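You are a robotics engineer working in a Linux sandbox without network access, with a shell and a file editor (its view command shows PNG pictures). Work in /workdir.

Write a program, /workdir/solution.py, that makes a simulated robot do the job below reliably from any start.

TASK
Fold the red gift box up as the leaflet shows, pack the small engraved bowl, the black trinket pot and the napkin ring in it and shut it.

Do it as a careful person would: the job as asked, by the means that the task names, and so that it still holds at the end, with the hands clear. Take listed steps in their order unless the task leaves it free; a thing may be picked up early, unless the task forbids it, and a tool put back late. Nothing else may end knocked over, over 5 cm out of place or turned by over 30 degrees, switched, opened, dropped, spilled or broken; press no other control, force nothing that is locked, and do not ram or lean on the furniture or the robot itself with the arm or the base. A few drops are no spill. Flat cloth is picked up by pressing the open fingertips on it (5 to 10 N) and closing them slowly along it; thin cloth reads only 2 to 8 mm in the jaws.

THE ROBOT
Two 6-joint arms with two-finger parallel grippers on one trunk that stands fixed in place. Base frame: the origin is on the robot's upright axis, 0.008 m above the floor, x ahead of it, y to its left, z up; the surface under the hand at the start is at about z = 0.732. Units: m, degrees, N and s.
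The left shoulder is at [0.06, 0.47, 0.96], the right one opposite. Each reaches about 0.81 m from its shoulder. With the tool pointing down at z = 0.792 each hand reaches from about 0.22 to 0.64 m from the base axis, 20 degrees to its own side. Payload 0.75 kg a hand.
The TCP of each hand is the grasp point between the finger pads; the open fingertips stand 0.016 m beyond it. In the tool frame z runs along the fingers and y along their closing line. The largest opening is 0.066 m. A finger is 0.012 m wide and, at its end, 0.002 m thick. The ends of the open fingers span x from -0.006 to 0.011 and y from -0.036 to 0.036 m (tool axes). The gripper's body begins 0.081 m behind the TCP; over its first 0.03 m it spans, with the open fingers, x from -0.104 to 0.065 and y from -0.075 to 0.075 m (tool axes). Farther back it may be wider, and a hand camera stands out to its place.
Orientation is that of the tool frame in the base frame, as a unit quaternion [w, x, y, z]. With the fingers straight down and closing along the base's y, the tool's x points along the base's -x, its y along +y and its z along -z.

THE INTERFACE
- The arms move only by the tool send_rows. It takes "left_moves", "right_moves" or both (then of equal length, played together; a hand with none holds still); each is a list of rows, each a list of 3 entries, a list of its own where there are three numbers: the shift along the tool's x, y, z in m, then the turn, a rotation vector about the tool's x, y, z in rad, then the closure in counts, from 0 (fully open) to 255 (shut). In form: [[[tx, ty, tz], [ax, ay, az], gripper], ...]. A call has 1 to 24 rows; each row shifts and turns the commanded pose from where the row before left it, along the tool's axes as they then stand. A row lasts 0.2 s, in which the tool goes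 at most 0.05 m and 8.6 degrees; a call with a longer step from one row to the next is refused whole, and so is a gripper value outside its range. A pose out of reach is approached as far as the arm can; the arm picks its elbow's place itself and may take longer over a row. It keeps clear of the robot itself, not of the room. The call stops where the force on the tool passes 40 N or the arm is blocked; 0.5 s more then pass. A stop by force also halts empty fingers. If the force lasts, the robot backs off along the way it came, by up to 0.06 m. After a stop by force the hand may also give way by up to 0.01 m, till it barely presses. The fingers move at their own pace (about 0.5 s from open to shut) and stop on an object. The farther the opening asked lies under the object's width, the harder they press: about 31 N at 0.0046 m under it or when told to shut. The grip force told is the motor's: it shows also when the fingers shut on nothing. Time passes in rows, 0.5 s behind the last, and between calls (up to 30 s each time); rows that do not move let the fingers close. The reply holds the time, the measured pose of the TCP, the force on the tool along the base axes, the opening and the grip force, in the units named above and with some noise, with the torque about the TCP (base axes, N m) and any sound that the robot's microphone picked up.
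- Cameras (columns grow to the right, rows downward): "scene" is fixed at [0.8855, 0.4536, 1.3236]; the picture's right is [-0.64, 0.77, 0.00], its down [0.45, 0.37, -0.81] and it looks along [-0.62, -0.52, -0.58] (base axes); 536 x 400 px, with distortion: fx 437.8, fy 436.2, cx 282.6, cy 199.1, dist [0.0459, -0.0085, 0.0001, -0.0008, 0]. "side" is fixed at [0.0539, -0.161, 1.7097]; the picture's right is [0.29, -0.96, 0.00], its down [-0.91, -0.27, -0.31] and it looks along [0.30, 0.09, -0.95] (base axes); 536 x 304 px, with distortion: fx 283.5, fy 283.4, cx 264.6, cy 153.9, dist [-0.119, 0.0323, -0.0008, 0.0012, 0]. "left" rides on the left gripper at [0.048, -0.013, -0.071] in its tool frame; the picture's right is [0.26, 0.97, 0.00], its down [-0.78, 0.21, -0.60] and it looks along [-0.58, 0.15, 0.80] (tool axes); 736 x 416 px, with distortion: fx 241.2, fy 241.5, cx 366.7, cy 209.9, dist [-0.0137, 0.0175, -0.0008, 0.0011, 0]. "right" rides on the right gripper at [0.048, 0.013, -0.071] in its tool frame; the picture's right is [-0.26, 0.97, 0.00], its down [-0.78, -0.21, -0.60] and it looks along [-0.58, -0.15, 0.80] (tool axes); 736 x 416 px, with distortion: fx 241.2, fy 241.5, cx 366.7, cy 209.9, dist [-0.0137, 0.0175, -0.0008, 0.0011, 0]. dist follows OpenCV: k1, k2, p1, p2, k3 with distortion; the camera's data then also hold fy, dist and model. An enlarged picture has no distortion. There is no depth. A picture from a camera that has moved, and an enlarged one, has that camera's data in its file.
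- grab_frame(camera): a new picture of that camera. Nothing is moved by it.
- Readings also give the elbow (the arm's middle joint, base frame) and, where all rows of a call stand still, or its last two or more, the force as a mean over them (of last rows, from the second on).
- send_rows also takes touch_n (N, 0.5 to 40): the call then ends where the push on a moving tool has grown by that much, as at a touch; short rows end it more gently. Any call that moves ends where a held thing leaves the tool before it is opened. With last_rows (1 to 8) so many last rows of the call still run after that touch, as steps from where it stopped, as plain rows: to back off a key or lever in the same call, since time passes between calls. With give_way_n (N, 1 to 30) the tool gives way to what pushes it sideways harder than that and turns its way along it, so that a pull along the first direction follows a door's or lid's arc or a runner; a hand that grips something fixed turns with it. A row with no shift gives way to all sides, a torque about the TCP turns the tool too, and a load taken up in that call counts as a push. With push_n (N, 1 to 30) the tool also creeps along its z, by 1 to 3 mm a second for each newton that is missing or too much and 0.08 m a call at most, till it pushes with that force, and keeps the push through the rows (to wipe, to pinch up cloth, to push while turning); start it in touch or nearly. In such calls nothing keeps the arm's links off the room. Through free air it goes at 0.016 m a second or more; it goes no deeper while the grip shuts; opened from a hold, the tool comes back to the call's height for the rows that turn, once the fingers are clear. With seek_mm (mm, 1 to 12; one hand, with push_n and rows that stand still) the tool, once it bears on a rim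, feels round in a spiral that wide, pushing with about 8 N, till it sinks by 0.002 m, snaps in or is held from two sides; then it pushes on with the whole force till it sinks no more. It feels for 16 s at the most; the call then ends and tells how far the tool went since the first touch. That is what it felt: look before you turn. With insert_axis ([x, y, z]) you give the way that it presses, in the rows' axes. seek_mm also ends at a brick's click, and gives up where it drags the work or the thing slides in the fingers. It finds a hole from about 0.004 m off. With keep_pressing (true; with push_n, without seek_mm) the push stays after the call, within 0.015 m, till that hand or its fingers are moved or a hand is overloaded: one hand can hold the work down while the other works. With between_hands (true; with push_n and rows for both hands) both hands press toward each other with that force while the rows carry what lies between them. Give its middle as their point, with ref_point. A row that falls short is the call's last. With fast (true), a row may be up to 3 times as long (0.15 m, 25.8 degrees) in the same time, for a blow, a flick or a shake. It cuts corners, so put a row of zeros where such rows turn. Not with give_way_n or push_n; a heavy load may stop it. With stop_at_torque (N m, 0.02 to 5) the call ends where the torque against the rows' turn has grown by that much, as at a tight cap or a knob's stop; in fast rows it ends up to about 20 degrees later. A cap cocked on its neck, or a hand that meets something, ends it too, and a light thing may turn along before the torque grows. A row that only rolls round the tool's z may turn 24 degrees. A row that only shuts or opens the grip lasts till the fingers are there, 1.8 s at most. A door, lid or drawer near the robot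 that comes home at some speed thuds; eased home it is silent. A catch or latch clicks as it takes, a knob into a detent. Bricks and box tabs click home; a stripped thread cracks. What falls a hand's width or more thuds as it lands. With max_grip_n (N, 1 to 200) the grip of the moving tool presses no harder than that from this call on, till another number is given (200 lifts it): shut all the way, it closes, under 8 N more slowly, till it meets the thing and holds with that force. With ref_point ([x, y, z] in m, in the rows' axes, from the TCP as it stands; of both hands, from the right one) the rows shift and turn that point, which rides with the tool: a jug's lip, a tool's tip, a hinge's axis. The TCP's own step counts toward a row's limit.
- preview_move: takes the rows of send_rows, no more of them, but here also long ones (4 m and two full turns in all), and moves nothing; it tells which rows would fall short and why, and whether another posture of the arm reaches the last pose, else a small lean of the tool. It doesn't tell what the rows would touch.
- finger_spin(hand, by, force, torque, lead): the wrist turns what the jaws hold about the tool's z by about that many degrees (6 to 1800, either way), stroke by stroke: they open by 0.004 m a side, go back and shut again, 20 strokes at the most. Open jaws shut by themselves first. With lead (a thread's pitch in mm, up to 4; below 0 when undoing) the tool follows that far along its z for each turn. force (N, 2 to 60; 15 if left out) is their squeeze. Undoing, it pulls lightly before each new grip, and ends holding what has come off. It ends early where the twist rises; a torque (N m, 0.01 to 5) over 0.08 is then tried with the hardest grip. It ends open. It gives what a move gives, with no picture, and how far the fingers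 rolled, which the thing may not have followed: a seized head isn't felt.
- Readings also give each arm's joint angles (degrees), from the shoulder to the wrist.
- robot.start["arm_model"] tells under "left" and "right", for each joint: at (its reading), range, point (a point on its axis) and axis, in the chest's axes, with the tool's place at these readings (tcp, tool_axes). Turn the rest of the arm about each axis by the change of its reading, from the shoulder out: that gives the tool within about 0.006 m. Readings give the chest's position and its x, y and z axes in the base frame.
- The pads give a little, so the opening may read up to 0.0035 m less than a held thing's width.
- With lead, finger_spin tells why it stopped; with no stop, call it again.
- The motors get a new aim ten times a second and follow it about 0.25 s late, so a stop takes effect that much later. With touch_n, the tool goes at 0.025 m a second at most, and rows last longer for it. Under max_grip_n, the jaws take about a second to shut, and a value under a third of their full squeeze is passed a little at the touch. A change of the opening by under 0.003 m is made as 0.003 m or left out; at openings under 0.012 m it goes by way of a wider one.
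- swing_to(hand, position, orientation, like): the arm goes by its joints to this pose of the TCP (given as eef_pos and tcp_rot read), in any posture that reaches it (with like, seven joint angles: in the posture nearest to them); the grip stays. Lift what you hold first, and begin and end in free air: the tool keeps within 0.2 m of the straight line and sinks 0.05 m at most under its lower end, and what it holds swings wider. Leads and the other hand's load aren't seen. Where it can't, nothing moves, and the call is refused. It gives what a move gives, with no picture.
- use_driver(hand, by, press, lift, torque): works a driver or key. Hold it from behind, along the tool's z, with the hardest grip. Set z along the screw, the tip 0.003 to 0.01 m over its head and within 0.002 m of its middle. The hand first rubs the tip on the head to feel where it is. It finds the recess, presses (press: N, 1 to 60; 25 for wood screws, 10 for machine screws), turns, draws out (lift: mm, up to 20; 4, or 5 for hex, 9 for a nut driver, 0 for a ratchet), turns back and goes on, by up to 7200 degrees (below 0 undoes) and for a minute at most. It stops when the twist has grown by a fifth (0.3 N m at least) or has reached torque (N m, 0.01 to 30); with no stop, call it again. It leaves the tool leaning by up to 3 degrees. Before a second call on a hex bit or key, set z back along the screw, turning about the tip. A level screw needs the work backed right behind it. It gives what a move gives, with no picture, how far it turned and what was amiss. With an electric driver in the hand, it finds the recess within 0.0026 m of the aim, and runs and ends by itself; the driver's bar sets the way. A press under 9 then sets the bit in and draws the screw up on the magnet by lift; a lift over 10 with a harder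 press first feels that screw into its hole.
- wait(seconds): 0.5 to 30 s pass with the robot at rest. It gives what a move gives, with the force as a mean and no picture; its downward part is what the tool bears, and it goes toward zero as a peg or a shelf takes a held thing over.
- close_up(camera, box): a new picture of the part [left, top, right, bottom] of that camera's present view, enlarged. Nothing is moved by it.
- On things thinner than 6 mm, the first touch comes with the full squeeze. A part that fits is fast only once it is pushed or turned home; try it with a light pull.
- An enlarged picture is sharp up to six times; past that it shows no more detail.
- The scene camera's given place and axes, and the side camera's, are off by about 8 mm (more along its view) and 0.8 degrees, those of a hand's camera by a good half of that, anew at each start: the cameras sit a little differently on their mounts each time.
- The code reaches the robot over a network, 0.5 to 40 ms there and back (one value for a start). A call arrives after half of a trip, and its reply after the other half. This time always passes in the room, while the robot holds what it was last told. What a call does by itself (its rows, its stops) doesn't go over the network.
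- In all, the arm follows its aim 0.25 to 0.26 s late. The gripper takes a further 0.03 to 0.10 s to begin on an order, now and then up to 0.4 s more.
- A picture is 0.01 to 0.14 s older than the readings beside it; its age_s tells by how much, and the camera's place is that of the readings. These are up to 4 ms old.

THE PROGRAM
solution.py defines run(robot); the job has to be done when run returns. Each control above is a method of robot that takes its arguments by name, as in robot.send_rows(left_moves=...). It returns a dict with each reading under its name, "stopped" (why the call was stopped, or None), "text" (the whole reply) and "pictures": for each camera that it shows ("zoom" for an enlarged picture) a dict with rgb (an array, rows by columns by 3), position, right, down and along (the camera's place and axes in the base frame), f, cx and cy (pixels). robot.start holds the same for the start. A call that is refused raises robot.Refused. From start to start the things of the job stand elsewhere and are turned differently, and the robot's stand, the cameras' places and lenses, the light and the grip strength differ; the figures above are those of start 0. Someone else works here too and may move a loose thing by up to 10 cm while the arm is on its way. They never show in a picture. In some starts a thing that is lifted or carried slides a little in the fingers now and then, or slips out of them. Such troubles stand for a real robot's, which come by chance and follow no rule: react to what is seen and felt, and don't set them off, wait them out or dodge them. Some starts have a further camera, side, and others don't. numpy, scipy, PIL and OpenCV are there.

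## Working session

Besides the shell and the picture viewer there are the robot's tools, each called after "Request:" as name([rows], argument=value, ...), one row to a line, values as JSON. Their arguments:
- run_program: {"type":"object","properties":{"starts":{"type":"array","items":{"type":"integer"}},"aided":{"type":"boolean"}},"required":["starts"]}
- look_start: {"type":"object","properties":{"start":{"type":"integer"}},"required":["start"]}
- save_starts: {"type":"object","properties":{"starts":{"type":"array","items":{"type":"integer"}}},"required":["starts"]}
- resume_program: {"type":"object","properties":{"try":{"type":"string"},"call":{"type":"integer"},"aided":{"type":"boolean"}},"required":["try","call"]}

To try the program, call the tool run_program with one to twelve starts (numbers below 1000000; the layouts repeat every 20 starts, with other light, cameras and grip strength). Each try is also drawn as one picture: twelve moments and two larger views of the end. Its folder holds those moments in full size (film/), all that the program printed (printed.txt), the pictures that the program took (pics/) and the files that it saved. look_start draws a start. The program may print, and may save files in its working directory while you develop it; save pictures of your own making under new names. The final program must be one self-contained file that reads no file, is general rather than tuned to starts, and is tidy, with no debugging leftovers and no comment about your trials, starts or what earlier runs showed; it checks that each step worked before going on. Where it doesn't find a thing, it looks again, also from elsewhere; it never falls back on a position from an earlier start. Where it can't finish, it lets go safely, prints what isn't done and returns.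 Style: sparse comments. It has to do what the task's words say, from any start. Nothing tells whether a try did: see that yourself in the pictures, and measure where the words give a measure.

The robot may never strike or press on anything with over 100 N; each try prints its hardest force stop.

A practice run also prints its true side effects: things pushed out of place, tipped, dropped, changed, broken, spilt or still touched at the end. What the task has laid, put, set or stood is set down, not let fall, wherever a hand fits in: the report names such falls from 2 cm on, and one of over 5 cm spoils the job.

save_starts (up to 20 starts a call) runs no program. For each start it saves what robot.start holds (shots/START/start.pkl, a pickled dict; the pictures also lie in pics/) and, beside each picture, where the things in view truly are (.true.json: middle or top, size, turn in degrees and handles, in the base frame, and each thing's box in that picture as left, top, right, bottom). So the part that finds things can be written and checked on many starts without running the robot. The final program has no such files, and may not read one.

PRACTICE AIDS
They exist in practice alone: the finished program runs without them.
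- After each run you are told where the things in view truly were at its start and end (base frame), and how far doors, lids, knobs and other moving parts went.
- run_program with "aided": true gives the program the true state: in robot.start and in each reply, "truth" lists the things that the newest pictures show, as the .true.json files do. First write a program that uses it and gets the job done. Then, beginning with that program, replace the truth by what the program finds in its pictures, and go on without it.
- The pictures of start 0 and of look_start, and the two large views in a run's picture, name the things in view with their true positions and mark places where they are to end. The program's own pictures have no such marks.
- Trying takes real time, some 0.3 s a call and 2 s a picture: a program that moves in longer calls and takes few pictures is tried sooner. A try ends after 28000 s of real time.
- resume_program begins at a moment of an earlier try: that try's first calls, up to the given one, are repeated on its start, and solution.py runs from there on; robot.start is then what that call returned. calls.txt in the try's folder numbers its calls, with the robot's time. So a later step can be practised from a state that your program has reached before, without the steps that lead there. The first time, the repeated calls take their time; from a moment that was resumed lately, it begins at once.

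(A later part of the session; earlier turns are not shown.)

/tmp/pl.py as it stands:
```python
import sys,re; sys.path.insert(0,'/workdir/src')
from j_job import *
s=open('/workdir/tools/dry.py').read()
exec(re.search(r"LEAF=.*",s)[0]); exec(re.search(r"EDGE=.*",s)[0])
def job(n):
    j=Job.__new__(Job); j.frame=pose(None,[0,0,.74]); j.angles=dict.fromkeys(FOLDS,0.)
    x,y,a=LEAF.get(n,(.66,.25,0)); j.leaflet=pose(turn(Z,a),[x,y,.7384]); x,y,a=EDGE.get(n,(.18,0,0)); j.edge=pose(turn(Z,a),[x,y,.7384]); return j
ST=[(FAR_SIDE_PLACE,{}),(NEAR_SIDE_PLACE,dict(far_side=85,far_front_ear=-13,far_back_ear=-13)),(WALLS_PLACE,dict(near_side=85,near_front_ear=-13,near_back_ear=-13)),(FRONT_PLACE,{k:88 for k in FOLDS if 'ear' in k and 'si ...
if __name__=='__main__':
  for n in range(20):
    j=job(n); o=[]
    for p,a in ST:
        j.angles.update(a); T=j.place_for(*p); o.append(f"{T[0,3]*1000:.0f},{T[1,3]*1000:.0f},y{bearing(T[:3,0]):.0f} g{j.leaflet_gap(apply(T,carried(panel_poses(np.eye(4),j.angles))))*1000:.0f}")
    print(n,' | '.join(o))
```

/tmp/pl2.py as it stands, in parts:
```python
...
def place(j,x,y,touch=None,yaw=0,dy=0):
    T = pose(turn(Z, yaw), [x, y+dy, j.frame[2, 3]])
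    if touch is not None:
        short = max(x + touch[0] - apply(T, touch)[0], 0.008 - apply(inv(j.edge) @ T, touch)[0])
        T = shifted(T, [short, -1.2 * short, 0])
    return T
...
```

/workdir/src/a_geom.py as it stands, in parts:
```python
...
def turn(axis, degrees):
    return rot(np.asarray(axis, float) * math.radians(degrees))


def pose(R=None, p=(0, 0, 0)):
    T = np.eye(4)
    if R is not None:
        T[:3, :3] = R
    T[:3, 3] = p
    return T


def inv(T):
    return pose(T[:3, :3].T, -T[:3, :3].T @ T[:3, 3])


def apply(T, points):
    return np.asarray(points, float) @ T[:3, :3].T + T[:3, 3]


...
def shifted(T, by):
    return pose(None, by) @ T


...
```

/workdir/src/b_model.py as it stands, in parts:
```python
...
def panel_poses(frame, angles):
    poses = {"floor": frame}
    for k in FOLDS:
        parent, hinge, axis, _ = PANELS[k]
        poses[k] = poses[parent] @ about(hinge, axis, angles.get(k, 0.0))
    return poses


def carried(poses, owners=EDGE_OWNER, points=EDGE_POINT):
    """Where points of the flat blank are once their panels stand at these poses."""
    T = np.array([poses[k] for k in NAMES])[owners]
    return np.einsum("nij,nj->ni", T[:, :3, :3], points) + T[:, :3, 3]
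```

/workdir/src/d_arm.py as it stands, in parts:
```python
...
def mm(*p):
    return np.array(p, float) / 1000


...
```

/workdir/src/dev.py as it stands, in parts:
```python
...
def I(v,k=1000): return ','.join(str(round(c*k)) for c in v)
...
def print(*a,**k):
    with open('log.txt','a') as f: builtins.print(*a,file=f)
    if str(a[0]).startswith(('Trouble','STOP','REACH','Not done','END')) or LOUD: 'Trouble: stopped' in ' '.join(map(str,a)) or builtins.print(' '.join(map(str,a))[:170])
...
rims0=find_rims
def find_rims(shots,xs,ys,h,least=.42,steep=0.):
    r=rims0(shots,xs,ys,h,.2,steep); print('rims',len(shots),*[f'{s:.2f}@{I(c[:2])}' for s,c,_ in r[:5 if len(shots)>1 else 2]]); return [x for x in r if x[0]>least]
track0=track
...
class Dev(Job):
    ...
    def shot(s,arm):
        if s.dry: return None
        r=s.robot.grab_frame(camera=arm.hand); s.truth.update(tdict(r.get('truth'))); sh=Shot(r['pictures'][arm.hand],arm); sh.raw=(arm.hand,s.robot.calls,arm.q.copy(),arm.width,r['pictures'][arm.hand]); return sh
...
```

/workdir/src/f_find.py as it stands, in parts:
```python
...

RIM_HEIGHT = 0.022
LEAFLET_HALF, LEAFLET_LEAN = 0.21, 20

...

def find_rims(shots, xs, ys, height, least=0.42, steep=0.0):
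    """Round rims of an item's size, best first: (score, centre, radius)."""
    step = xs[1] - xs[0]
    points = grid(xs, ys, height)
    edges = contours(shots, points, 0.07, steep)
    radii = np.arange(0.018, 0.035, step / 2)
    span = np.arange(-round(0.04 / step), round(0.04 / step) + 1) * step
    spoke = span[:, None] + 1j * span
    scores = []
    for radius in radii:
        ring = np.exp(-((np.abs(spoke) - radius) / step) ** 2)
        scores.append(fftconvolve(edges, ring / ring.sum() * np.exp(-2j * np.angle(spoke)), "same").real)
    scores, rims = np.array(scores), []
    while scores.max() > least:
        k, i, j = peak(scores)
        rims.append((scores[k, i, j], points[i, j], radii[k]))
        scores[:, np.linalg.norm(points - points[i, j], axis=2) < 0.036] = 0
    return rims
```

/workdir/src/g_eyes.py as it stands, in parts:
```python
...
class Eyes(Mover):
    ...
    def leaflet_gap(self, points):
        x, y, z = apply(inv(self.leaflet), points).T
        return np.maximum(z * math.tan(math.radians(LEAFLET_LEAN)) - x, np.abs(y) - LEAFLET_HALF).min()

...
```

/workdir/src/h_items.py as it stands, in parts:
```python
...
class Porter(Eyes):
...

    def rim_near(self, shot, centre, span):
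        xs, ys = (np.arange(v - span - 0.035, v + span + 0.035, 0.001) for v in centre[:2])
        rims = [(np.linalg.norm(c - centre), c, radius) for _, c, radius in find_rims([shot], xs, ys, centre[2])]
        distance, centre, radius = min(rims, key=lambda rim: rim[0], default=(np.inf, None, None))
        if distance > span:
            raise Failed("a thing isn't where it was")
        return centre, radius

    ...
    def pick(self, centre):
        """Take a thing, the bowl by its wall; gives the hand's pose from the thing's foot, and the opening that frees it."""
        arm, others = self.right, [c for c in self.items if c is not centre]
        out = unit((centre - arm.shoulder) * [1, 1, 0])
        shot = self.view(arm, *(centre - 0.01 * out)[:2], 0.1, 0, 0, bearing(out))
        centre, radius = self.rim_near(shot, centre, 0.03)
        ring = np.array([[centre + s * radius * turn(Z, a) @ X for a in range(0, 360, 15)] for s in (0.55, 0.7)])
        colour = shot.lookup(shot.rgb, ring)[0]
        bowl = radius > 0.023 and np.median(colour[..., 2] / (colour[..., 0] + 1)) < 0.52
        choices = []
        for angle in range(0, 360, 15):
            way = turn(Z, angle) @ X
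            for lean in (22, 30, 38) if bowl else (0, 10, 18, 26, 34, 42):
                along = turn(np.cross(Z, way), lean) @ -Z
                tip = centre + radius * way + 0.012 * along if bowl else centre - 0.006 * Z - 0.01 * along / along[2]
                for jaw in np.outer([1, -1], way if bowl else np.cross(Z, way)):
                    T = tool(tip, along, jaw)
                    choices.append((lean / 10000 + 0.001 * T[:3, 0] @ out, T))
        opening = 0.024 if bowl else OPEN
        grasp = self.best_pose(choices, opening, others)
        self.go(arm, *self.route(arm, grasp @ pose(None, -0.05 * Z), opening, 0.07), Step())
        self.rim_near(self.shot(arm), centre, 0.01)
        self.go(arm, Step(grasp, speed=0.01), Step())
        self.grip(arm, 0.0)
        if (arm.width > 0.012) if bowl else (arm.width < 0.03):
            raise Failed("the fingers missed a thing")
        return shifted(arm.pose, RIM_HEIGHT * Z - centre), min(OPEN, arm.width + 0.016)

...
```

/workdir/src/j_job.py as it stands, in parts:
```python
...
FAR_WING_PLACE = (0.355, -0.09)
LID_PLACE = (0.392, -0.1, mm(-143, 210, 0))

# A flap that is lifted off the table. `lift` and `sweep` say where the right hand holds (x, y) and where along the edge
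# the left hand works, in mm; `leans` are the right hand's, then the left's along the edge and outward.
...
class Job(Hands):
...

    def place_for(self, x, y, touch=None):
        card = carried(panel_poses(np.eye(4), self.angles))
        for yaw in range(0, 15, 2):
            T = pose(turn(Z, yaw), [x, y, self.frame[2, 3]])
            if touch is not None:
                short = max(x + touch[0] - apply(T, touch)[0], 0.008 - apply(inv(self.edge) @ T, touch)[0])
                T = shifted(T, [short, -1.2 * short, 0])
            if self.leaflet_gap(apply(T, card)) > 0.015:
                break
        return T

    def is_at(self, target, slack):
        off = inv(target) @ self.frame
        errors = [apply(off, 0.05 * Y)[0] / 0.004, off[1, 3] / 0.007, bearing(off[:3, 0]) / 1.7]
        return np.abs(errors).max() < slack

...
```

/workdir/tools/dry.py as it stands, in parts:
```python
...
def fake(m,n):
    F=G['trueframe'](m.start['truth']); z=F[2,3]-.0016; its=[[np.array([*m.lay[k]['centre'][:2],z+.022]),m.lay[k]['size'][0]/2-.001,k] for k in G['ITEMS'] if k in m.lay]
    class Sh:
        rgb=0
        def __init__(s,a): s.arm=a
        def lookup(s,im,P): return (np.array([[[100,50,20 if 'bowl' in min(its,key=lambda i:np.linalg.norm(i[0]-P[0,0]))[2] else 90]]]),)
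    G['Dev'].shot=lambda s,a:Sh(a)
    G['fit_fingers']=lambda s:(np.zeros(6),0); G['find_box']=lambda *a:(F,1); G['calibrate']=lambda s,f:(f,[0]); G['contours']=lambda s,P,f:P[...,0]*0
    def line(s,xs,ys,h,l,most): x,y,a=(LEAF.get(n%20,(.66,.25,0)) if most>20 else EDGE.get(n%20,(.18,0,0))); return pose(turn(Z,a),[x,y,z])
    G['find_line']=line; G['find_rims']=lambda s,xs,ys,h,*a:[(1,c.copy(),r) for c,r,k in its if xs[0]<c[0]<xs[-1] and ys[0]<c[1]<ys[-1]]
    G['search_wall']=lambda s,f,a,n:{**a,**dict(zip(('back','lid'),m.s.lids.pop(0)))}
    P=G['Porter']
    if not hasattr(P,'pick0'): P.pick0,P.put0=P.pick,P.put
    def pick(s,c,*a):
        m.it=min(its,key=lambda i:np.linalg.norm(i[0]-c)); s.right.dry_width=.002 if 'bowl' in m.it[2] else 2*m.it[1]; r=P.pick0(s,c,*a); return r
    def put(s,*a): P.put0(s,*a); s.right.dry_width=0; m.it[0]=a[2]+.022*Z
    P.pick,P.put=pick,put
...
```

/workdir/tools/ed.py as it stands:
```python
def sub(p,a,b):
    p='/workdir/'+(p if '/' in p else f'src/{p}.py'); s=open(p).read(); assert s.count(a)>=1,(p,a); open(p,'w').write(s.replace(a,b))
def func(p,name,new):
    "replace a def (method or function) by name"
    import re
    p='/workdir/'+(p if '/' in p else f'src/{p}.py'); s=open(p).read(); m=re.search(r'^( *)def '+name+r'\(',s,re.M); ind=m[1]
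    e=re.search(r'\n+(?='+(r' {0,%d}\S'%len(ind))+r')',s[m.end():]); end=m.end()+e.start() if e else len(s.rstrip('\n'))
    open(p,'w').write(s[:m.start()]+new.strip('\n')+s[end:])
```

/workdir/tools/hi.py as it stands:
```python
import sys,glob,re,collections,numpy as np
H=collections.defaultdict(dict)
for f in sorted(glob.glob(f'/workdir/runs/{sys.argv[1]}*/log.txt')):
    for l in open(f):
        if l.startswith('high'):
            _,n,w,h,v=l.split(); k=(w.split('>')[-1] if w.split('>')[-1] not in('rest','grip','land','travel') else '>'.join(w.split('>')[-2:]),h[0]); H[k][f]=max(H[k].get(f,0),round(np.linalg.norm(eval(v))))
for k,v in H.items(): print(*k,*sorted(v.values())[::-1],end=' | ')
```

```bash
cd /workdir; PYTHONPATH=tools python3 - <<'E'
from ed import *
func('j_job','place_for','''    def place_for(self, x, y, touch=None):
        """A place for the box, turned a little and drawn in where the leaflet stands near."""
        needs = carried(panel_poses(np.eye(4), self.angles))
        if self.angles["far_side"] < 60:
            needs = np.vstack([needs, BEYOND_FAR_SIDE])
        places = []
        for yaw in range(-6, 9, 2):
            T = pose(turn(Z, yaw), [x, y, self.frame[2, 3]])
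            if touch is not None:
                short = max(x + touch[0] - apply(T, touch)[0], 0.008 - apply(inv(self.edge) @ T, touch)[0])
                T = shifted(T, [short, -1.2 * short, 0])
            lack = max(0.0, 0.015 - self.leaflet_gap(apply(T, needs)))
            places.append((lack + 0.0005 * abs(yaw), shifted(T, -min(lack, 0.004 if touch is not None else 0.012) * X)))
        return min(places, key=lambda place: place[0])[1]
''')
sub('j_job','LID_PLACE = (0.392, -0.1, mm(-143, 210, 0))\n','LID_PLACE = (0.392, -0.1, mm(-143, 210, 0))\nBEYOND_FAR_SIDE = mm(210, 32, 75)\n')
sub('f_find','def find_rims(shots, xs, ys, height, least=0.42, steep=0.0):','def find_rims(shots, xs, ys, height, least=0.42, steep=0.0, sizes=RIM_RADII):')
sub('f_find','radii = np.arange(0.018, 0.035, step / 2)','radii = np.arange(*sizes, step / 2)')
sub('f_find','RIM_HEIGHT = 0.022\n','RIM_HEIGHT, RIM_RADII = 0.022, (0.018, 0.035)\n')
sub('h_items','def rim_near(self, shot, centre, span):','def rim_near(self, shot, centre, span, sizes=RIM_RADII):')
sub('h_items','''        rims = [(np.linalg.norm(c - centre), c, radius) for _, c, radius in find_rims([shot], xs, ys, centre[2])]
''','''        rims = [(np.linalg.norm(c - centre), c, radius) for _, c, radius in find_rims([shot], xs, ys, centre[2], sizes=sizes)]
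''')
sub('h_items','self.rim_near(self.shot(arm), centre, 0.01)','self.rim_near(self.shot(arm), centre, 0.01, (radius - 0.003, radius + 0.003))')
sub('dev','def find_rims(shots,xs,ys,h,least=.42,steep=0.):\n    r=rims0(shots,xs,ys,h,.2,steep); print(\'rims\',len(shots),*[f\'{s:.2f}@{I(c[:2])}\' for s,c,_ in','def find_rims(shots,xs,ys,h,least=.42,steep=0.,**k):\n    r=rims0(shots,xs,ys,h,.2,steep,**k); print(\'rims\',len(shots),*[f\'{s:.2f}@{I(c[:2])}r{_*1000:.0f}\' for s,c,_ in')
E
sed -i 's/lambda s,xs,ys,h,\*a:/lambda s,xs,ys,h,*a,**k_:/' tools/dry.py
python3 /tmp/pl.py | grep -E '^(2|12|18|19) '; time ./b '[18,12,2]' | grep -v 'fing=.$' | grep -v 'hands=2[2-5]$'; cat log.txt | grep -i 'trouble\|not done'; rm -f log.txt
```

```text
2 345,60,y6 g27 | 404,-32,y4 g19 | 365,-5,y0 g46 | 388,-10,y0 g23 | 355,-90,y0 g45 | 392,-100,y0 g37
12 345,60,y0 g18 | 404,-33,y6 g17 | 365,-5,y0 g21 | 388,-10,y4 g17 | 355,-90,y0 g59 | 392,-100,y0 g62
18 333,60,y0 g11 | 399,-31,y2 g1 | 365,-5,y0 g27 | 382,-10,y0 g14 | 355,-90,y0 g35 | 369,-73,y-6 g18
19 345,60,y0 g65 | 402,-30,y0 g15 | 365,-5,y0 g50 | 388,-10,y0 g27 | 355,-90,y0 g66 | 392,-100,y0 g73
18 the far side view  : rcplate=26
18 the far side hold  : rcplate=26
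18 the far side lift_flap  : rcplate=26
18 the far side sweep_flap  : rcplate=28
18 the near side view  : rleaf=14
18 the near side hold travel : rleaf=14
18 the near side hold  : rleaf=14
18 the near side lift_flap travel : lcplate=26 rfing=2 rleaf=14
18 the near side hold_and_see  : rleaf=14
18 the near side sweep_flap  : lcplate=30 lplate=23
18 the front wall drag travel : lcplate=29
18 the front wall crease_top  : rbody=6
18 the front wall rock_wall  : rbody=15
18 the front wall seat_tabs  : lcplate=21 hands=20
18 the far lid wing view  : lcplate=30 rbody=14
18 the far lid wing drag  : lcplate=30
18 the far lid wing hold  : rbody=14
18 the far lid wing lift_flap  : lleaf=8 rbody=14 hands=17
18 the far lid wing hold_and_see  : rbody=14
18 the near lid wing view  : rbody=13 rreach=17
18 the near lid wing hold travel : rreach=16
18 the near lid wing hold  : rbody=13 rreach=16
18 the near lid wing lift_flap travel : rbody=13 rfing=2 rreach=17
18 the near lid wing lift_flap  : lcplate=26 rbody=13 rreach=17 hands=17
18 the near lid wing hold_and_see  : rbody=13 rreach=17
18 packing put  : rbody=16
18 shutting the lid raise_lid  : lbody=10
18 rows 4898
12 making room pick  : rcplate=31
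12 making room put  : rpitch=15
12 the front wall crease_top  : rbody=4
12 the front wall rock_wall  : rbody=15
12 the front wall seat_tabs  : lcplate=30 hands=19
12 the far lid wing view  : rbody=14
12 the far lid wing hold  : rbody=14
12 the far lid wing lift_flap  : rbody=14 hands=18
12 the far lid wing hold_and_see  : rbody=14
12 the near lid wing view  : rbody=13
12 the near lid wing hold  : rbody=13
12 the near lid wing lift_flap  : lcplate=29 rbody=13 hands=17
12 the near lid wing hold_and_see  : rbody=13
12 packing put  : rbody=13
12 shutting the lid raise_lid  : lbody=7
12 rows 4830
2 the front wall drag travel : lcplate=26
2 the front wall crease_top  : rbody=4
2 the front wall rock_wall  : rbody=15
2 the front wall seat_tabs  : lcplate=27 hands=19
2 the far lid wing view  : lcplate=26 lplate=22 rbody=14
2 the far lid wing drag travel : lcplate=29
2 the far lid wing drag  : lcplate=26 lplate=22
2 the far lid wing hold  : rbody=14
2 the far lid wing lift_flap  : rbody=14 hands=17
2 the far lid wing hold_and_see  : rbody=14
2 the near lid wing view  : rbody=13
2 the near lid wing drag travel : lcplate=22 lplate=21
2 the near lid wing hold  : rbody=13
2 the near lid wing lift_flap  : lcplate=28 rbody=13 hands=18
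2 the near lid wing hold_and_see  : rbody=13
2 packing put  : rbody=13 rpitch=15
2 shutting the lid raise_lid  : lbody=7
2 rows 4850
real	2m38.712s
user	2m38.288s
sys	0m0.143s
```

```bash
cd /workdir; PYTHONPATH=tools python3 - <<'E'
from ed import *
func('j_job','place_for','''    def place_for(self, x, y, touch=None):
        """A place for the box, turned a little and drawn in where the leaflet stands near."""
        needs, spare = carried(panel_poses(np.eye(4), self.angles)), 0.003
        if self.angles["far_side"] < 60:
            needs, spare = np.vstack([needs, BEYOND_FAR_SIDE]), 0.012
        places = []
        for yaw in range(-4, 9, 2):
            T = pose(turn(Z, yaw), [x, y, self.frame[2, 3]])
            if touch is not None:
                short = max(x + touch[0] - apply(T, touch)[0], 0.008 - apply(inv(self.edge) @ T, touch)[0])
                T = shifted(T, [short, -1.2 * max(0.0, short), 0])
            lack = max(0.0, 0.012 - self.leaflet_gap(apply(T, needs)))
            places.append((lack + 0.0006 * abs(yaw), shifted(T, -min(lack, spare) * X)))
        return min(places, key=lambda place: place[0])[1]
''')
E
python3 /tmp/pl.py | grep -E '^(2|12|18|19) '; time ./b '[18]' | grep -v 'fing=.$' | grep -v 'hands=2[2-5]$'; cat log.txt | grep -i 'trouble\|not done'; rm -f log.txt; cat src/x.py
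```

```text
2 344,60,y2 g31 | 403,-31,y2 g13 | 365,-5,y0 g46 | 388,-10,y0 g23 | 355,-90,y0 g45 | 392,-100,y0 g37
12 345,60,y0 g18 | 404,-33,y6 g17 | 365,-5,y0 g21 | 388,-10,y4 g17 | 355,-90,y0 g59 | 392,-100,y0 g62
18 333,60,y0 g11 | 399,-30,y0 g1 | 365,-5,y0 g27 | 385,-10,y0 g11 | 355,-90,y0 g35 | 377,-100,y-4 g12
19 345,60,y0 g65 | 402,-30,y0 g15 | 365,-5,y0 g50 | 388,-10,y0 g27 | 355,-90,y0 g66 | 392,-100,y0 g73
18 the far side view  : rcplate=26
18 the far side hold  : rcplate=26
18 the far side lift_flap  : rcplate=26
18 the far side sweep_flap  : rcplate=28
18 the front wall drag travel : lcplate=29
18 the front wall crease_top  : rbody=6
18 the front wall rock_wall  : rbody=15
18 the front wall seat_tabs  : lcplate=24 hands=20
18 the far lid wing view  : lcplate=30 rbody=14
18 the far lid wing drag travel : lcplate=32
18 the far lid wing drag  : lcplate=31
18 the far lid wing hold  : rbody=14
18 the far lid wing lift_flap  : lleaf=8 rbody=14 hands=18
18 the far lid wing hold_and_see  : rbody=14
18 the near lid wing view  : rbody=13
18 the near lid wing drag travel : lcplate=26
18 the near lid wing hold  : rbody=13
18 the near lid wing lift_flap  : lcplate=27 rbody=13 hands=17
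18 the near lid wing hold_and_see  : rbody=13
18 packing put  : rbody=16
18 shutting the lid raise_lid  : lbody=10
18 rows 4823
from dev import *  # BUILD-DROP
def run(robot): proceed(begin(robot))
real	0m49.799s
user	0m49.921s
sys	0m0.060s
```

Request:
run_program(starts=[218,217,200,207], aided=true)

```text
start 218: the program ran to its end; ended at 1379 s after 688 calls; force stops 0; side effects: none; picture: runs/102_start218/film.png
truly, at the start (base frame, m): red gift box middle [0.325, 0.139, 0.738], turned 7.0 degrees; small engraved bowl middle [0.333, -0.304, 0.747], turned 157.0 degrees; red gift box inside top [0.324, 0.14, 0.739], turned 7.0 degrees; black trinket pot middle [0.314, -0.172, 0.748], turned 27.0 degrees; napkin ring middle [0.423, -0.162, 0.749], turned 107.0 degrees; red gift box front wall middle [0.338, 0.026, 0.738], turned to -0.0 degrees (shut 90.0, open 0.0); red gift box left side middle [0.202, 0.124, 0.738], turned to 0.0 degrees (shut 90.0, open 0.0); red gift box right side middle [0.447, 0.153, 0.738], turned to 0.0 degrees (shut 90.0, open 0.0); red gift box back wall middle [0.311, 0.251, 0.738], turned to -0.0 degrees (shut 90.0, open 0.0); red gift box wall top middle [0.342, -0.004, 0.738], turned to -0.0 degrees (shut 90.0, open 0.0); red gift box left front ear middle [0.216, 0.012, 0.738], turned to -0.0 degrees (shut 90.0, open 0.0); red gift box right front ear middle [0.46, 0.042, 0.738], turned to -0.0 degrees (shut 90.0, open 0.0); red gift box inner wall middle [0.346, -0.033, 0.738], turned to -0.0 degrees (shut 90.0, open 0.0); red gift box left back ear middle [0.189, 0.235, 0.738], turned to 0.0 degrees (shut 90.0, open 0.0); red gift box right back ear middle [0.433, 0.265, 0.738], turned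 to 0.0 degrees (shut 90.0, open 0.0); red gift box lid middle [0.298, 0.358, 0.738], turned to 0.0 degrees (shut 90.0, open 0.0)
truly, at the end (base frame, m): red gift box middle [0.363, -0.11, 0.738], turned -3.0 degrees; small engraved bowl middle [0.354, -0.149, 0.75], turned 119.0 degrees; red gift box inside top [0.363, -0.108, 0.739], turned -3.0 degrees; black trinket pot middle [0.313, -0.088, 0.751], turned 11.0 degrees; napkin ring middle [0.411, -0.096, 0.752], turned 93.0 degrees; red gift box wall top middle [0.358, -0.193, 0.791], turned to 92.8 degrees (shut 90.0, open 0.0); red gift box left front ear middle [0.291, -0.189, 0.764], turned to 89.6 degrees (shut 90.0, open 0.0); red gift box front wall middle [0.358, -0.197, 0.765], turned to 89.5 degrees (shut 90.0, open 0.0); red gift box lid flap middle [0.359, -0.185, 0.771], turned to 88.0 degrees (shut 90.0, open 0.0); red gift box inner wall middle [0.358, -0.19, 0.764], turned to 86.4 degrees (shut 90.0, open 0.0); red gift box right front ear middle [0.425, -0.197, 0.765], turned to 89.6 degrees (shut 90.0, open 0.0); red gift box lid middle [0.364, -0.103, 0.792], turned to 91.6 degrees (shut 90.0, open 0.0); red gift box left lid wing middle [0.273, -0.101, 0.772], turned to 93.8 degrees (shut 90.0, open 0.0); red gift box left side middle [0.267, -0.104, 0.765], turned to 89.9 degrees (shut 90.0, open 0.0); red gift box right lid wing middle [0.453, -0.112, 0.772], turned to 94.8 degrees (shut 90.0, open 0.0); red gift box right side middle [0.46, -0.116, 0.765], turned to 89.6 degrees (shut 90.0, open 0.0)
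truly, parts that move: red gift box front wall turns from 90 (shut) to 0 (open) degrees: -0 at the start, -0 to 90.5 on the way, 89.5 at the end; red gift box left side turns from 90 (shut) to 0 (open) degrees: 0 at the start, 0 to 148 on the way, 89.9 at the end; red gift box right side turns from 90 (shut) to 0 (open) degrees: 0 at the start, 0 to 145.6 on the way, 89.6 at the end; red gift box back wall turns from 90 (shut) to 0 (open) degrees: -0 at the start, -1 to 90.5 on the way, 87.6 at the end; red gift box wall top turns from 90 (shut) to 0 (open) degrees: -0 at the start, -0.7 to 99.6 on the way, 92.8 at the end; red gift box left front ear turns from 90 (shut) to 0 (open) degrees: -0 at the start, -32.7 to 147.4 on the way, 89.6 at the end; red gift box right front ear turns from 90 (shut) to 0 (open) degrees: -0 at the start, -26 to 147.9 on the way, 89.6 at the end; red gift box inner wall turns from 90 (shut) to 0 (open) degrees: -0 at the start, -0 to 98.9 on the way, 86.4 at the end
END B=88 F=90 K=88 L=92 T=93

start 217: the program ran to its end; ended at 1378 s after 688 calls; force stops 0; side effects: none; picture: runs/102_start217/film.png
truly, at the start (base frame, m): red gift box middle [0.443, 0.056, 0.749], turned 3.0 degrees; small engraved bowl middle [0.28, -0.258, 0.76], turned -167.0 degrees; red gift box inside top [0.443, 0.058, 0.75], turned 3.0 degrees; black trinket pot middle [0.314, -0.156, 0.759], turned -75.0 degrees; napkin ring middle [0.606, -0.182, 0.76], turned -163.0 degrees; red gift box left side middle [0.32, 0.049, 0.749], turned to 0.0 degrees (shut 90.0, open 0.0); red gift box left back ear middle [0.314, 0.161, 0.749], turned to 0.0 degrees (shut 90.0, open 0.0); red gift box left front ear middle [0.327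, -0.063, 0.749], turned to -0.0 degrees (shut 90.0, open 0.0); red gift box back wall middle [0.436, 0.169, 0.749], turned to -0.0 degrees (shut 90.0, open 0.0); red gift box front wall middle [0.45, -0.057, 0.749], turned to -0.0 degrees (shut 90.0, open 0.0); red gift box wall top middle [0.452, -0.087, 0.749], turned to -0.0 degrees (shut 90.0, open 0.0); red gift box inner wall middle [0.453, -0.116, 0.749], turned to -0.0 degrees (shut 90.0, open 0.0); red gift box right side middle [0.566, 0.063, 0.749], turned to 0.0 degrees (shut 90.0, open 0.0); red gift box left lid wing middle [0.317, 0.274, 0.749], turned to 0.0 degrees (shut 90.0, open 0.0); red gift box lid middle [0.43, 0.277, 0.749], turned to 0.0 degrees (shut 90.0, open 0.0); red gift box right back ear middle [0.559, 0.176, 0.749], turned to 0.0 degrees (shut 90.0, open 0.0)
truly, at the end (base frame, m): red gift box middle [0.388, -0.102, 0.749], turned 0.0 degrees; small engraved bowl middle [0.39, -0.135, 0.763], turned -79.0 degrees; red gift box inside top [0.388, -0.101, 0.75], turned 0.0 degrees; black trinket pot middle [0.339, -0.076, 0.762], turned -120.0 degrees; napkin ring middle [0.435, -0.075, 0.763], turned -147.0 degrees; red gift box wall top middle [0.387, -0.186, 0.801], turned to 93.8 degrees (shut 90.0, open 0.0); red gift box left front ear middle [0.32, -0.186, 0.775], turned to 89.6 degrees (shut 90.0, open 0.0); red gift box front wall middle [0.387, -0.189, 0.775], turned to 89.5 degrees (shut 90.0, open 0.0); red gift box lid flap middle [0.387, -0.178, 0.781], turned to 87.8 degrees (shut 90.0, open 0.0); red gift box inner wall middle [0.387, -0.182, 0.775], turned to 85.4 degrees (shut 90.0, open 0.0); red gift box right front ear middle [0.455, -0.186, 0.775], turned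 to 89.6 degrees (shut 90.0, open 0.0); red gift box left lid wing middle [0.297, -0.099, 0.782], turned to 93.4 degrees (shut 90.0, open 0.0); red gift box left side middle [0.291, -0.102, 0.775], turned to 89.8 degrees (shut 90.0, open 0.0); red gift box lid middle [0.388, -0.095, 0.802], turned to 91.8 degrees (shut 90.0, open 0.0); red gift box right lid wing middle [0.478, -0.099, 0.782], turned to 95.3 degrees (shut 90.0, open 0.0); red gift box right side middle [0.484, -0.103, 0.775], turned to 89.7 degrees (shut 90.0, open 0.0)
truly, parts that move: red gift box left side turns from 90 (shut) to 0 (open) degrees: 0 at the start, 0 to 146.8 on the way, 89.8 at the end; red gift box left back ear turns from 90 (shut) to 0 (open) degrees: 0 at the start, -27.9 to 147.8 on the way, 89.5 at the end; red gift box left front ear turns from 90 (shut) to 0 (open) degrees: -0 at the start, -27.9 to 148.9 on the way, 89.6 at the end; red gift box back wall turns from 90 (shut) to 0 (open) degrees: -0 at the start, -1.6 to 90.5 on the way, 87.6 at the end; red gift box front wall turns from 90 (shut) to 0 (open) degrees: -0 at the start, -0 to 90.5 on the way, 89.5 at the end; red gift box wall top turns from 90 (shut) to 0 (open) degrees: -0 at the start, -1.6 to 110 on the way, 93.8 at the end; red gift box inner wall turns from 90 (shut) to 0 (open) degrees: -0 at the start, -0 to 110.4 on the way, 85.4 at the end; red gift box right side turns from 90 (shut) to 0 (open) degrees: 0 at the start, 0 to 146.8 on the way, 89.7 at the end
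STOP 351 fold_front>roll_front row 1 (right hand): the held thing left the tool
END B=88 F=90 K=88 L=92 T=94

start 200: the program ran to its end; ended at 1419 s after 711 calls; force stops 0; side effects: none; picture: runs/102_start200/film.png
truly, at the start (base frame, m): red gift box middle [0.295, 0.002, 0.733], turned -30.0 degrees; small engraved bowl middle [0.301, -0.364, 0.745], turned 70.0 degrees; red gift box inside top [0.295, 0.003, 0.735], turned -30.0 degrees; black trinket pot middle [0.313, -0.259, 0.744], turned -58.0 degrees; napkin ring middle [0.485, -0.27, 0.744], turned -1.0 degrees; red gift box back wall middle [0.351, 0.1, 0.733], turned to -0.0 degrees (shut 90.0, open 0.0); red gift box left side middle [0.188, 0.063, 0.733], turned to 0.0 degrees (shut 90.0, open 0.0); red gift box front wall middle [0.238, -0.096, 0.733], turned to -0.0 degrees (shut 90.0, open 0.0); red gift box right side middle [0.401, -0.06, 0.733], turned to 0.0 degrees (shut 90.0, open 0.0); red gift box left back ear middle [0.244, 0.161, 0.733], turned to 0.0 degrees (shut 90.0, open 0.0); red gift box wall top middle [0.223, -0.122, 0.733], turned to -0.0 degrees (shut 90.0, open 0.0); red gift box right back ear middle [0.457, 0.038, 0.733], turned to 0.0 degrees (shut 90.0, open 0.0); red gift box right front ear middle [0.345, -0.157, 0.733], turned to -0.0 degrees (shut 90.0, open 0.0); red gift box left front ear middle [0.132, -0.034, 0.733], turned to -0.0 degrees (shut 90.0, open 0.0); red gift box inner wall middle [0.208, -0.148, 0.733], turned to -0.0 degrees (shut 90.0, open 0.0); red gift box lid middle [0.405, 0.193, 0.733], turned to 0.0 degrees (shut 90.0, open 0.0)
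truly, at the end (base frame, m): red gift box middle [0.382, -0.105, 0.733], turned -2.0 degrees; small engraved bowl middle [0.38, -0.143, 0.748], turned 38.0 degrees; red gift box inside top [0.382, -0.103, 0.735], turned -2.0 degrees; black trinket pot middle [0.437, -0.083, 0.747], turned -58.0 degrees; napkin ring middle [0.334, -0.087, 0.747], turned -16.0 degrees; red gift box wall top middle [0.379, -0.188, 0.786], turned to 91.5 degrees (shut 90.0, open 0.0); red gift box front wall middle [0.379, -0.191, 0.76], turned to 89.5 degrees (shut 90.0, open 0.0); red gift box lid flap middle [0.38, -0.18, 0.767], turned to 88.2 degrees (shut 90.0, open 0.0); red gift box inner wall middle [0.379, -0.184, 0.76], turned to 87.8 degrees (shut 90.0, open 0.0); red gift box right front ear middle [0.447, -0.19, 0.76], turned to 89.6 degrees (shut 90.0, open 0.0); red gift box left lid wing middle [0.291, -0.098, 0.767], turned to 91.4 degrees (shut 90.0, open 0.0); red gift box left side middle [0.285, -0.101, 0.76], turned to 89.7 degrees (shut 90.0, open 0.0); red gift box lid middle [0.382, -0.097, 0.788], turned to 91.4 degrees (shut 90.0, open 0.0); red gift box right lid wing middle [0.472, -0.104, 0.768], turned to 95.1 degrees (shut 90.0, open 0.0); red gift box right side middle [0.479, -0.108, 0.76], turned to 89.6 degrees (shut 90.0, open 0.0); red gift box left back ear middle [0.318, -0.019, 0.76], turned to 89.5 degrees (shut 90.0, open 0.0)
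truly, parts that move: red gift box back wall turns from 90 (shut) to 0 (open) degrees: -0 at the start, -1 to 90.5 on the way, 87.5 at the end; red gift box left side turns from 90 (shut) to 0 (open) degrees: 0 at the start, 0 to 146.8 on the way, 89.7 at the end; red gift box front wall turns from 90 (shut) to 0 (open) degrees: -0 at the start, -0.1 to 90.5 on the way, 89.5 at the end; red gift box right side turns from 90 (shut) to 0 (open) degrees: 0 at the start, 0 to 144.5 on the way, 89.6 at the end; red gift box left back ear turns from 90 (shut) to 0 (open) degrees: 0 at the start, -27.9 to 146.4 on the way, 89.5 at the end; red gift box wall top turns from 90 (shut) to 0 (open) degrees: -0 at the start, -1.4 to 100.9 on the way, 91.5 at the end; red gift box right back ear turns from 90 (shut) to 0 (open) degrees: 0 at the start, -22.8 to 147.9 on the way, 89.5 at the end; red gift box right front ear turns from 90 (shut) to 0 (open) degrees: -0 at the start, -22.8 to 149.6 on the way, 89.6 at the end
END B=88 F=90 K=88 L=91 T=92

start 207: the program ran to its end; ended at 1668 s after 825 calls; force stops 1, the hardest at 40 N; side effects: none; picture: runs/102_start207/film.png
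truly, at the start (base frame, m): red gift box middle [0.428, 0.134, 0.751], turned 0.0 degrees; small engraved bowl middle [0.379, -0.136, 0.761], turned -74.0 degrees; red gift box inside top [0.428, 0.136, 0.752], turned 0.0 degrees; black trinket pot middle [0.472, -0.155, 0.761], turned -124.0 degrees; napkin ring middle [0.607, -0.096, 0.761], turned -65.0 degrees; red gift box inner wall middle [0.429, -0.038, 0.751], turned to -0.0 degrees (shut 90.0, open 0.0); red gift box left front ear middle [0.306, 0.021, 0.751], turned to -0.0 degrees (shut 90.0, open 0.0); red gift box wall top middle [0.429, -0.009, 0.751], turned to -0.0 degrees (shut 90.0, open 0.0); red gift box left side middle [0.305, 0.133, 0.751], turned to 0.0 degrees (shut 90.0, open 0.0); red gift box left back ear middle [0.304, 0.246, 0.751], turned to 0.0 degrees (shut 90.0, open 0.0); red gift box front wall middle [0.429, 0.021, 0.751], turned to -0.0 degrees (shut 90.0, open 0.0); red gift box back wall middle [0.427, 0.247, 0.751], turned to -0.0 degrees (shut 90.0, open 0.0); red gift box left lid wing middle [0.314, 0.358, 0.751], turned to 0.0 degrees (shut 90.0, open 0.0); red gift box right front ear middle [0.552, 0.023, 0.751], turned to -0.0 degrees (shut 90.0, open 0.0); red gift box lid middle [0.426, 0.355, 0.751], turned to 0.0 degrees (shut 90.0, open 0.0); red gift box right side middle [0.551, 0.135, 0.751], turned to 0.0 degrees (shut 90.0, open 0.0)
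truly, at the end (base frame, m): red gift box middle [0.381, -0.107, 0.751], turned 0.0 degrees; small engraved bowl middle [0.388, -0.14, 0.764], turned 18.0 degrees; red gift box inside top [0.381, -0.105, 0.752], turned 0.0 degrees; black trinket pot middle [0.333, -0.083, 0.764], turned -169.0 degrees; napkin ring middle [0.431, -0.085, 0.764], turned -72.0 degrees; red gift box wall top middle [0.381, -0.19, 0.804], turned to 92.5 degrees (shut 90.0, open 0.0); red gift box left front ear middle [0.313, -0.19, 0.777], turned to 89.6 degrees (shut 90.0, open 0.0); red gift box front wall middle [0.381, -0.194, 0.777], turned to 89.5 degrees (shut 90.0, open 0.0); red gift box inner wall middle [0.381, -0.187, 0.777], turned to 86.7 degrees (shut 90.0, open 0.0); red gift box lid flap middle [0.381, -0.182, 0.775], turned to 85.2 degrees (shut 90.0, open 0.0); red gift box right front ear middle [0.448, -0.191, 0.777], turned to 89.6 degrees (shut 90.0, open 0.0); red gift box left side middle [0.285, -0.106, 0.777], turned to 89.7 degrees (shut 90.0, open 0.0); red gift box lid middle [0.381, -0.1, 0.8], turned to 94.6 degrees (shut 90.0, open 0.0); red gift box left lid wing middle [0.29, -0.102, 0.78], turned to 91.7 degrees (shut 90.0, open 0.0); red gift box right lid wing middle [0.472, -0.103, 0.78], turned to 93.4 degrees (shut 90.0, open 0.0); red gift box right side middle [0.478, -0.108, 0.777], turned to 89.7 degrees (shut 90.0, open 0.0)
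truly, parts that move: red gift box inner wall turns from 90 (shut) to 0 (open) degrees: -0 at the start, -0 to 110 on the way, 86.7 at the end; red gift box left front ear turns from 90 (shut) to 0 (open) degrees: -0 at the start, -28.1 to 147.3 on the way, 89.6 at the end; red gift box wall top turns from 90 (shut) to 0 (open) degrees: -0 at the start, -2.6 to 101.9 on the way, 92.5 at the end; red gift box left side turns from 90 (shut) to 0 (open) degrees: 0 at the start, 0 to 146.9 on the way, 89.7 at the end; red gift box left back ear turns from 90 (shut) to 0 (open) degrees: 0 at the start, -28 to 145.8 on the way, 89.5 at the end; red gift box front wall turns from 90 (shut) to 0 (open) degrees: -0 at the start, -0 to 90.5 on the way, 89.5 at the end; red gift box back wall turns from 90 (shut) to 0 (open) degrees: -0 at the start, -1.6 to 90.5 on the way, 87.8 at the end; red gift box left lid wing turns from 90 (shut) to 0 (open) degrees: 0 at the start, 0 to 157.3 on the way, 91.7 at the end
STOP 353 fold_front>roll_front row 1 (right hand): the held thing left the tool
STOP 365 fold_front>rock_wall>rock_wall>grip row 1 (left hand):  40 N
STOP 367 fold_front>rock_wall>rock_wall row 7 (right hand): the held thing left the tool
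END B=88 F=90 K=85 L=95 T=92
```

```bash
cd /workdir; cp -r src bak/src_102; sed -n '/== 7/,/== 9/p' runs/102_start207/log.txt | cut -c1-210; python3 tools/hi.py 102 | tail -30
```

```text
== 7 the front wall
271 see 0.95 365,-4,750y-0 F-1 T2 I4 | 
275 see 0.91 365,-4,750y-0 I5 | 
283 see 0.92 389,-10,750y-0 I5 | box=386,-10,751y0 nS=87
289 see 0.92 390,-10,750y-1 F-2 T2 I6 | 
306 see 0.91 391,-8,750y0 F1 T2 I11 | I=18 T=-1 box=387,-8,751y1
315 see 0.92 391,-7,750y1 F37 T3 I18 | F=38 I=20 T=1
328 see 0.93 391,-7,750y1 F17 T58 I16 | F=17 I=14 T=59 box=387,-7,751y1
341 see 0.91 391,-6,750y1 F16 T58 I16 | fS=86
STOP 353 fold_front>roll_front row 1 (right hand): the held thing left the tool
357 rolled r[20,-76,22] e[0,2,6] F[0,-2,-6][2,4,7] w29 | F=89 I=52 T=98 box=386,-7,751y1 fS=90 nFE=90 nS=90
360 rest l[0,57,4] e[1,5,0] F[1,-6,-17][4,-1,17] w0 r[22,-78,28] e[2,1,8] F[0,1,-2][6,4,-5] w18 | B=1 I=66 T=94 box=387,-6,753y1t1
364 rest l[0,58,4] e[1,6,0] F[0,-7,-18][4,-1,20] w0 r[25,-79,42] e[1,0,7] F[0,1,-1][6,5,-4] w13 | I=70 T=92 box=388,-5,753y2t1 fS=89 nS=89
STOP 365 fold_front>rock_wall>rock_wall>grip row 1 (left hand):  40 N
STOP 367 fold_front>rock_wall>rock_wall row 7 (right hand): the held thing left the tool
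369 rocked r[33,-71,76] e[3,2,14] F[-1,-1,6][0,0,-3] w0 | B=0 F=51 I=40 T=60 box=389,6,751y1 fBE=87 fFE=88 fS=86 nBE=85 nFE=86 nS=87
379 rest l[-74,-63,54] e[-1,7,-3] F[1,-3,-26][4,-8,29] w0 r[33,-71,77] e[3,2,14] F[-1,-1,6][0,0,-2] w0 | F=58 I=58 T=61 fFE=111 fS=90 nFE=108 nS=90
high 383 fold_front>seat_tabs>seat_tabs>rest>rest left 4,-7,32
383 rest l[-74,-62,54] e[-1,8,-3] F[1,-4,-29][4,-7,32] w0 r[33,-71,77] e[3,2,14] F[-1,-1,6][1,0,-3] w0 | F=60 I=60 T=59 fFE=117 fS=91 nFE=112 nS=91
high 385 fold_front>seat_tabs>seat_tabs>grip left 4,-7,33
high 386 fold_front>seat_tabs>seat_tabs>rest>rest left 4,-6,33
386 rest l[-74,-61,54] e[-1,9,-3] F[0,-3,-28][4,-6,33] w0 r[33,-71,77] e[3,2,14] F[-1,-1,6][0,0,-4] w0 | 
high 387 fold_front>seat_tabs>seat_tabs>grip left 3,-6,33
high 388 fold_front>seat_tabs>seat_tabs>grip left 3,-6,33
high 389 fold_front>seat_tabs>seat_tabs>rest>rest left 3,-5,33
389 rest l[-74,-61,54] e[-1,9,-4] F[0,-3,-28][3,-5,33] w0 r[34,-70,77] e[4,3,15] F[-1,-1,5][-1,-1,-4] w0 | F=61 fFE=116
392 rest l[-74,-60,54] e[-2,9,-4] F[0,-3,-28][4,-5,32] w0 r[34,-70,77] e[4,3,15] F[-1,-1,5][-1,0,-4] w0 | fFE=114 nFE=109
high 394 fold_front>seat_tabs>seat_tabs>grip left 3,-5,33
high 395 fold_front>seat_tabs>seat_tabs>rest>rest left 3,-6,32
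395 rest l[-74,-60,54] e[-2,9,-4] F[0,-3,-28][3,-6,32] w0 r[34,-70,77] e[4,3,15] F[-1,-1,5][0,1,-3] w0 | fFE=112 fS=92 nFE=107 nS=92
high 396 fold_front>seat_tabs>seat_tabs>grip left 3,-5,34
407 see 0.87 392,1,750y0 F60 T66 I33 | F=51 I=40 T=60 box=388,8,751y1 fFE=90 fS=86 nFE=86 nS=87
411 see 0.90 391,8,750y1 F52 T66 I33 | 
415 see 0.94 390,8,750y1 T66 I32 | 
423 see 0.92 387,-9,750y0 T67 I32 | box=384,-9,751y0
429 see 0.88 387,-8,750y0 F51 T66 I33 | 
442 see 0.90 387,-7,750y0 F41 T63 I34 | F=40 I=39 T=59 box=383,-8,751y0
456 rolled r[20,-77,16] e[0,1,0] F[0,-1,-5][1,3,5] w29 | F=89 I=63 T=93 fS=89 nFE=90 nS=89
459 rocked r[20,-84,15] e[0,0,0] F[0,-2,2][9,10,-5] w8 | F=90 I=110 T=71 box=384,-7,751y1 fS=88
SOUND heard: click, click
468 rest l[-75,-79,54] e[-2,4,-3] F[-2,3,-13][3,-12,27] w0 r[19,-84,16] e[-1,0,1] F[0,-1,3][4,7,-7] w9 | I=90 T=91 box=384,-8,751y0 fS=89
high 471 fold_front>seat_tabs>seat_tabs left 8,-17,32
high 472 fold_front>seat_tabs>seat_tabs>rest>rest left 7,-15,33
472 rest l[-75,-79,54] e[-2,4,-3] F[-2,3,-16][7,-15,33] w0 r[19,-84,16] e[-1,0,1] F[0,-1,3][3,7,-8] w9 | I=88 T=92 fS=90 nS=90
high 473 fold_front>seat_tabs>seat_tabs>grip left 7,-15,32
481 see 0.74 390,-5,750y-0 F85 T63 I28 nFE83 | I=87 T=93 box=384,-7,751y0
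KEEP 08 481
== 8 squaring the back ears
485 see 0.91 386,-7,750y-0  | 
493 see 0.89 365,-5,750y-1  | box=363,-4,751y-1
497 see 0.89 364,-3,750y-1 nBE87 fBE89 | B=-2 L=-1 box=363,-4,753y-1t1
499 see 0.86 364,-3,750y-1 nBE87 fBE89 | box=362,-4,753y-1t1
KEEP 09 500
== 9 the far lid wing
lift_flap r 35 35 33 | sweep_flap r 34 | rest>rest l 37 | seat_tabs>grip l 36 33 | seat_tabs l 37 33 | lift_flap l 36 34 | 
```

```bash
cd /workdir; for d in runs/098* runs/101* runs/102*; do grep -B1 'KEEP 08' $d/log.txt | head -1 | cut -c1-70; done; for d in runs/098* runs/101* runs/102*; do echo ${d:14} $(grep -E 'rolled|rocked' $d/log.txt | sed -E 's/e\[.*\] w/w/; s/box=[^ ]*//; s/[fn](S|FE|BE)=[^ ]*//g'); done; sed -n '/^def search_wall/,$p' src/e_track.py
```

```text
392 see 0.69 395,1,733y-2 F93 T64 I26 nS85 nFE83 | B=0 T=92 box=387,0,
384 see 0.72 390,0,741y1 F90 T64 I25 nS84 nFE83 | I=85 box=390,-6,741y
372 see 0.71 387,3,736y-0 F90 T65 I25 nS84 nFE84 | B=0 I=86 box=384,-6
376 see 0.76 380,-6,748y-1 F90 T64 I26 nFE84 fFE85 | I=96 T=83 box=376
358 see 0.69 390,4,744y-0 F90 T60 I23 nS84 nFE84 | B=0 I=86 T=93 box=3
382 see 0.60 388,0,732y2 F91 T62 I24 nS84 nFE83 | I=85 T=94 box=373,-1
381 see 0.65 383,1,748y1 F90 T62 I25 nFE84 | I=85 box=378,-10,748y-1
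421 see 0.76 381,-7,749y-0 F90 T62 I23 nFE83 fFE84 | I=87 T=93 box=380
378 see 0.78 382,-9,744y-1 F90 T64 I26 fFE84 | I=87 T=93
384 see 0.85 394,3,742y-2 F90 T63 I24 nFE84 | B=0 I=85 box=388,-3,742y
377 see 0.74 389,-8,731y-0 F85 T65 I28 fS94 nFE83 | I=88 T=92
481 see 0.74 390,-5,750y-0 F85 T63 I28 nFE83 | I=87 T=93 box=384,-7,75
387 see 0.78 390,2,748y-2 F89 T65 I26 nFE84 | B=0 I=85 box=389,0,749y-
378 see 0.79 383,-8,737y-2 F85 T65 I28 nFE83 fBE80 | I=86 box=374,-9,7
201 360 rolled r[22,-75,23] w29 | F=89 I=50 T=97 367 rocked r[26,-80,39] w9 | B=2 F=90 I=109
203 360 rolled r[20,-77,13] w31 | F=90 I=56 T=99 363 rocked r[22,-83,13] w8 | I=107 T=74
205 344 rolled r[21,-76,20] w30 | F=89 I=53 T=98 347 rocked r[24,-81,25] w8 | B=1 F=90 I=110 T=70
214 350 rolled r[20,-78,16] w28 | F=89 I=61 T=98 353 rocked r[20,-83,16] w8 | F=90 I=110 T=70
216 330 rolled r[21,-75,22] w29 | F=89 I=51 T=98 333 rocked r[24,-81,27] w8 | B=2 F=90 I=112 T=68
219 356 rolled r[22,-77,15] w31 | F=89 I=57 T=97 359 rocked r[24,-82,16] w8 | F=90 I=109 T=71
215 359 rolled r[17,-78,13] w30 | F=89 I=61 T=98 362 rocked r[16,-84,12] w8 | F=90 I=99 T=81
217
218
308 397 rolled r[17,-79,14] w29 | F=89 I=62 T=97 400 rocked r[17,-83,14] w8 | F=90 I=110 T=70
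310 356 rolled r[18,-78,15] w29 | F=89 I=60 T=98 359 rocked r[18,-83,14] w8 | F=90 I=98 T=82
311 356 rolled r[21,-75,22] w29 | F=89 I=50 T=98 363 rocked r[23,-80,40] w9 | F=90 I=98 T=83
200 356 rolled r[17,-80,13] w30 | F=89 I=61 T=97 359 rocked r[16,-84,13] w8 | F=90 I=99 T=81
207 357 rolled r[20,-76,22] w29 | F=89 I=52 T=98 369 rocked r[33,-71,76] w0 | B=0 F=51 I=40 T=60 456 rolled r[20,-77,16] w29 | F=89 I=63 T=93 459 rocked r[20,-84,15] w8 | F=90 I=110 T=71
217 355 rolled r[20,-77,19] w29 | F=89 I=56 T=98 362 rocked r[24,-79,40] w8 | B=2 F=90 I=110 T=70
218 357 rolled r[15,-79,15] w28 | F=89 I=61 T=97 360 rocked r[15,-84,15] w8 | F=90 I=99 T=82
def search_wall(shots, frame, angles, name):
    """The folds of the front or the back wall, and of what hangs on it, with which the box covers the red best."""
    reds = [((2 * shot.red - 1) * (1 - shot.fingers))[::2, ::2] for shot in shots]
    views = [inv(shot.camera) for shot in shots]

    def state(wall, beyond):
        if name == "back":
            return {**angles, "back": wall, "lid": beyond}
        top = np.interp(beyond, [0, 22, 74, 180], [0, 3, 58, 90])
        return {**angles, "front": wall, "top": top, "inner": beyond - top}

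    def cover(pair):
        outlines = [PANELS[k][3] @ T[:3, :2].T + T[:3, 3] for k, T in panel_poses(frame, state(*pair)).items()]
        score = 0
        for shot, view, red in zip(shots, views, reds):
            mask = np.zeros(red.shape, np.uint8)
            pixels = np.round(shot.pixels(apply(view, np.vstack(outlines))) / 2).astype(np.int32)
            for corners in np.split(pixels, np.cumsum([len(outline) for outline in outlines[:-1]])):
                cv2.fillPoly(mask, [corners], 1)
            score += red[mask > 0].sum()
        return score

    wall, beyond = max(itertools.product(range(0, 91, 10), range(0, 91 if name == "back" else 181, 10)), key=cover)
    return state(*max(itertools.product(range(wall - 12, min(wall + 13, 91), 2), range(beyond - 14, beyond + 15, 2)), key=cover))
```

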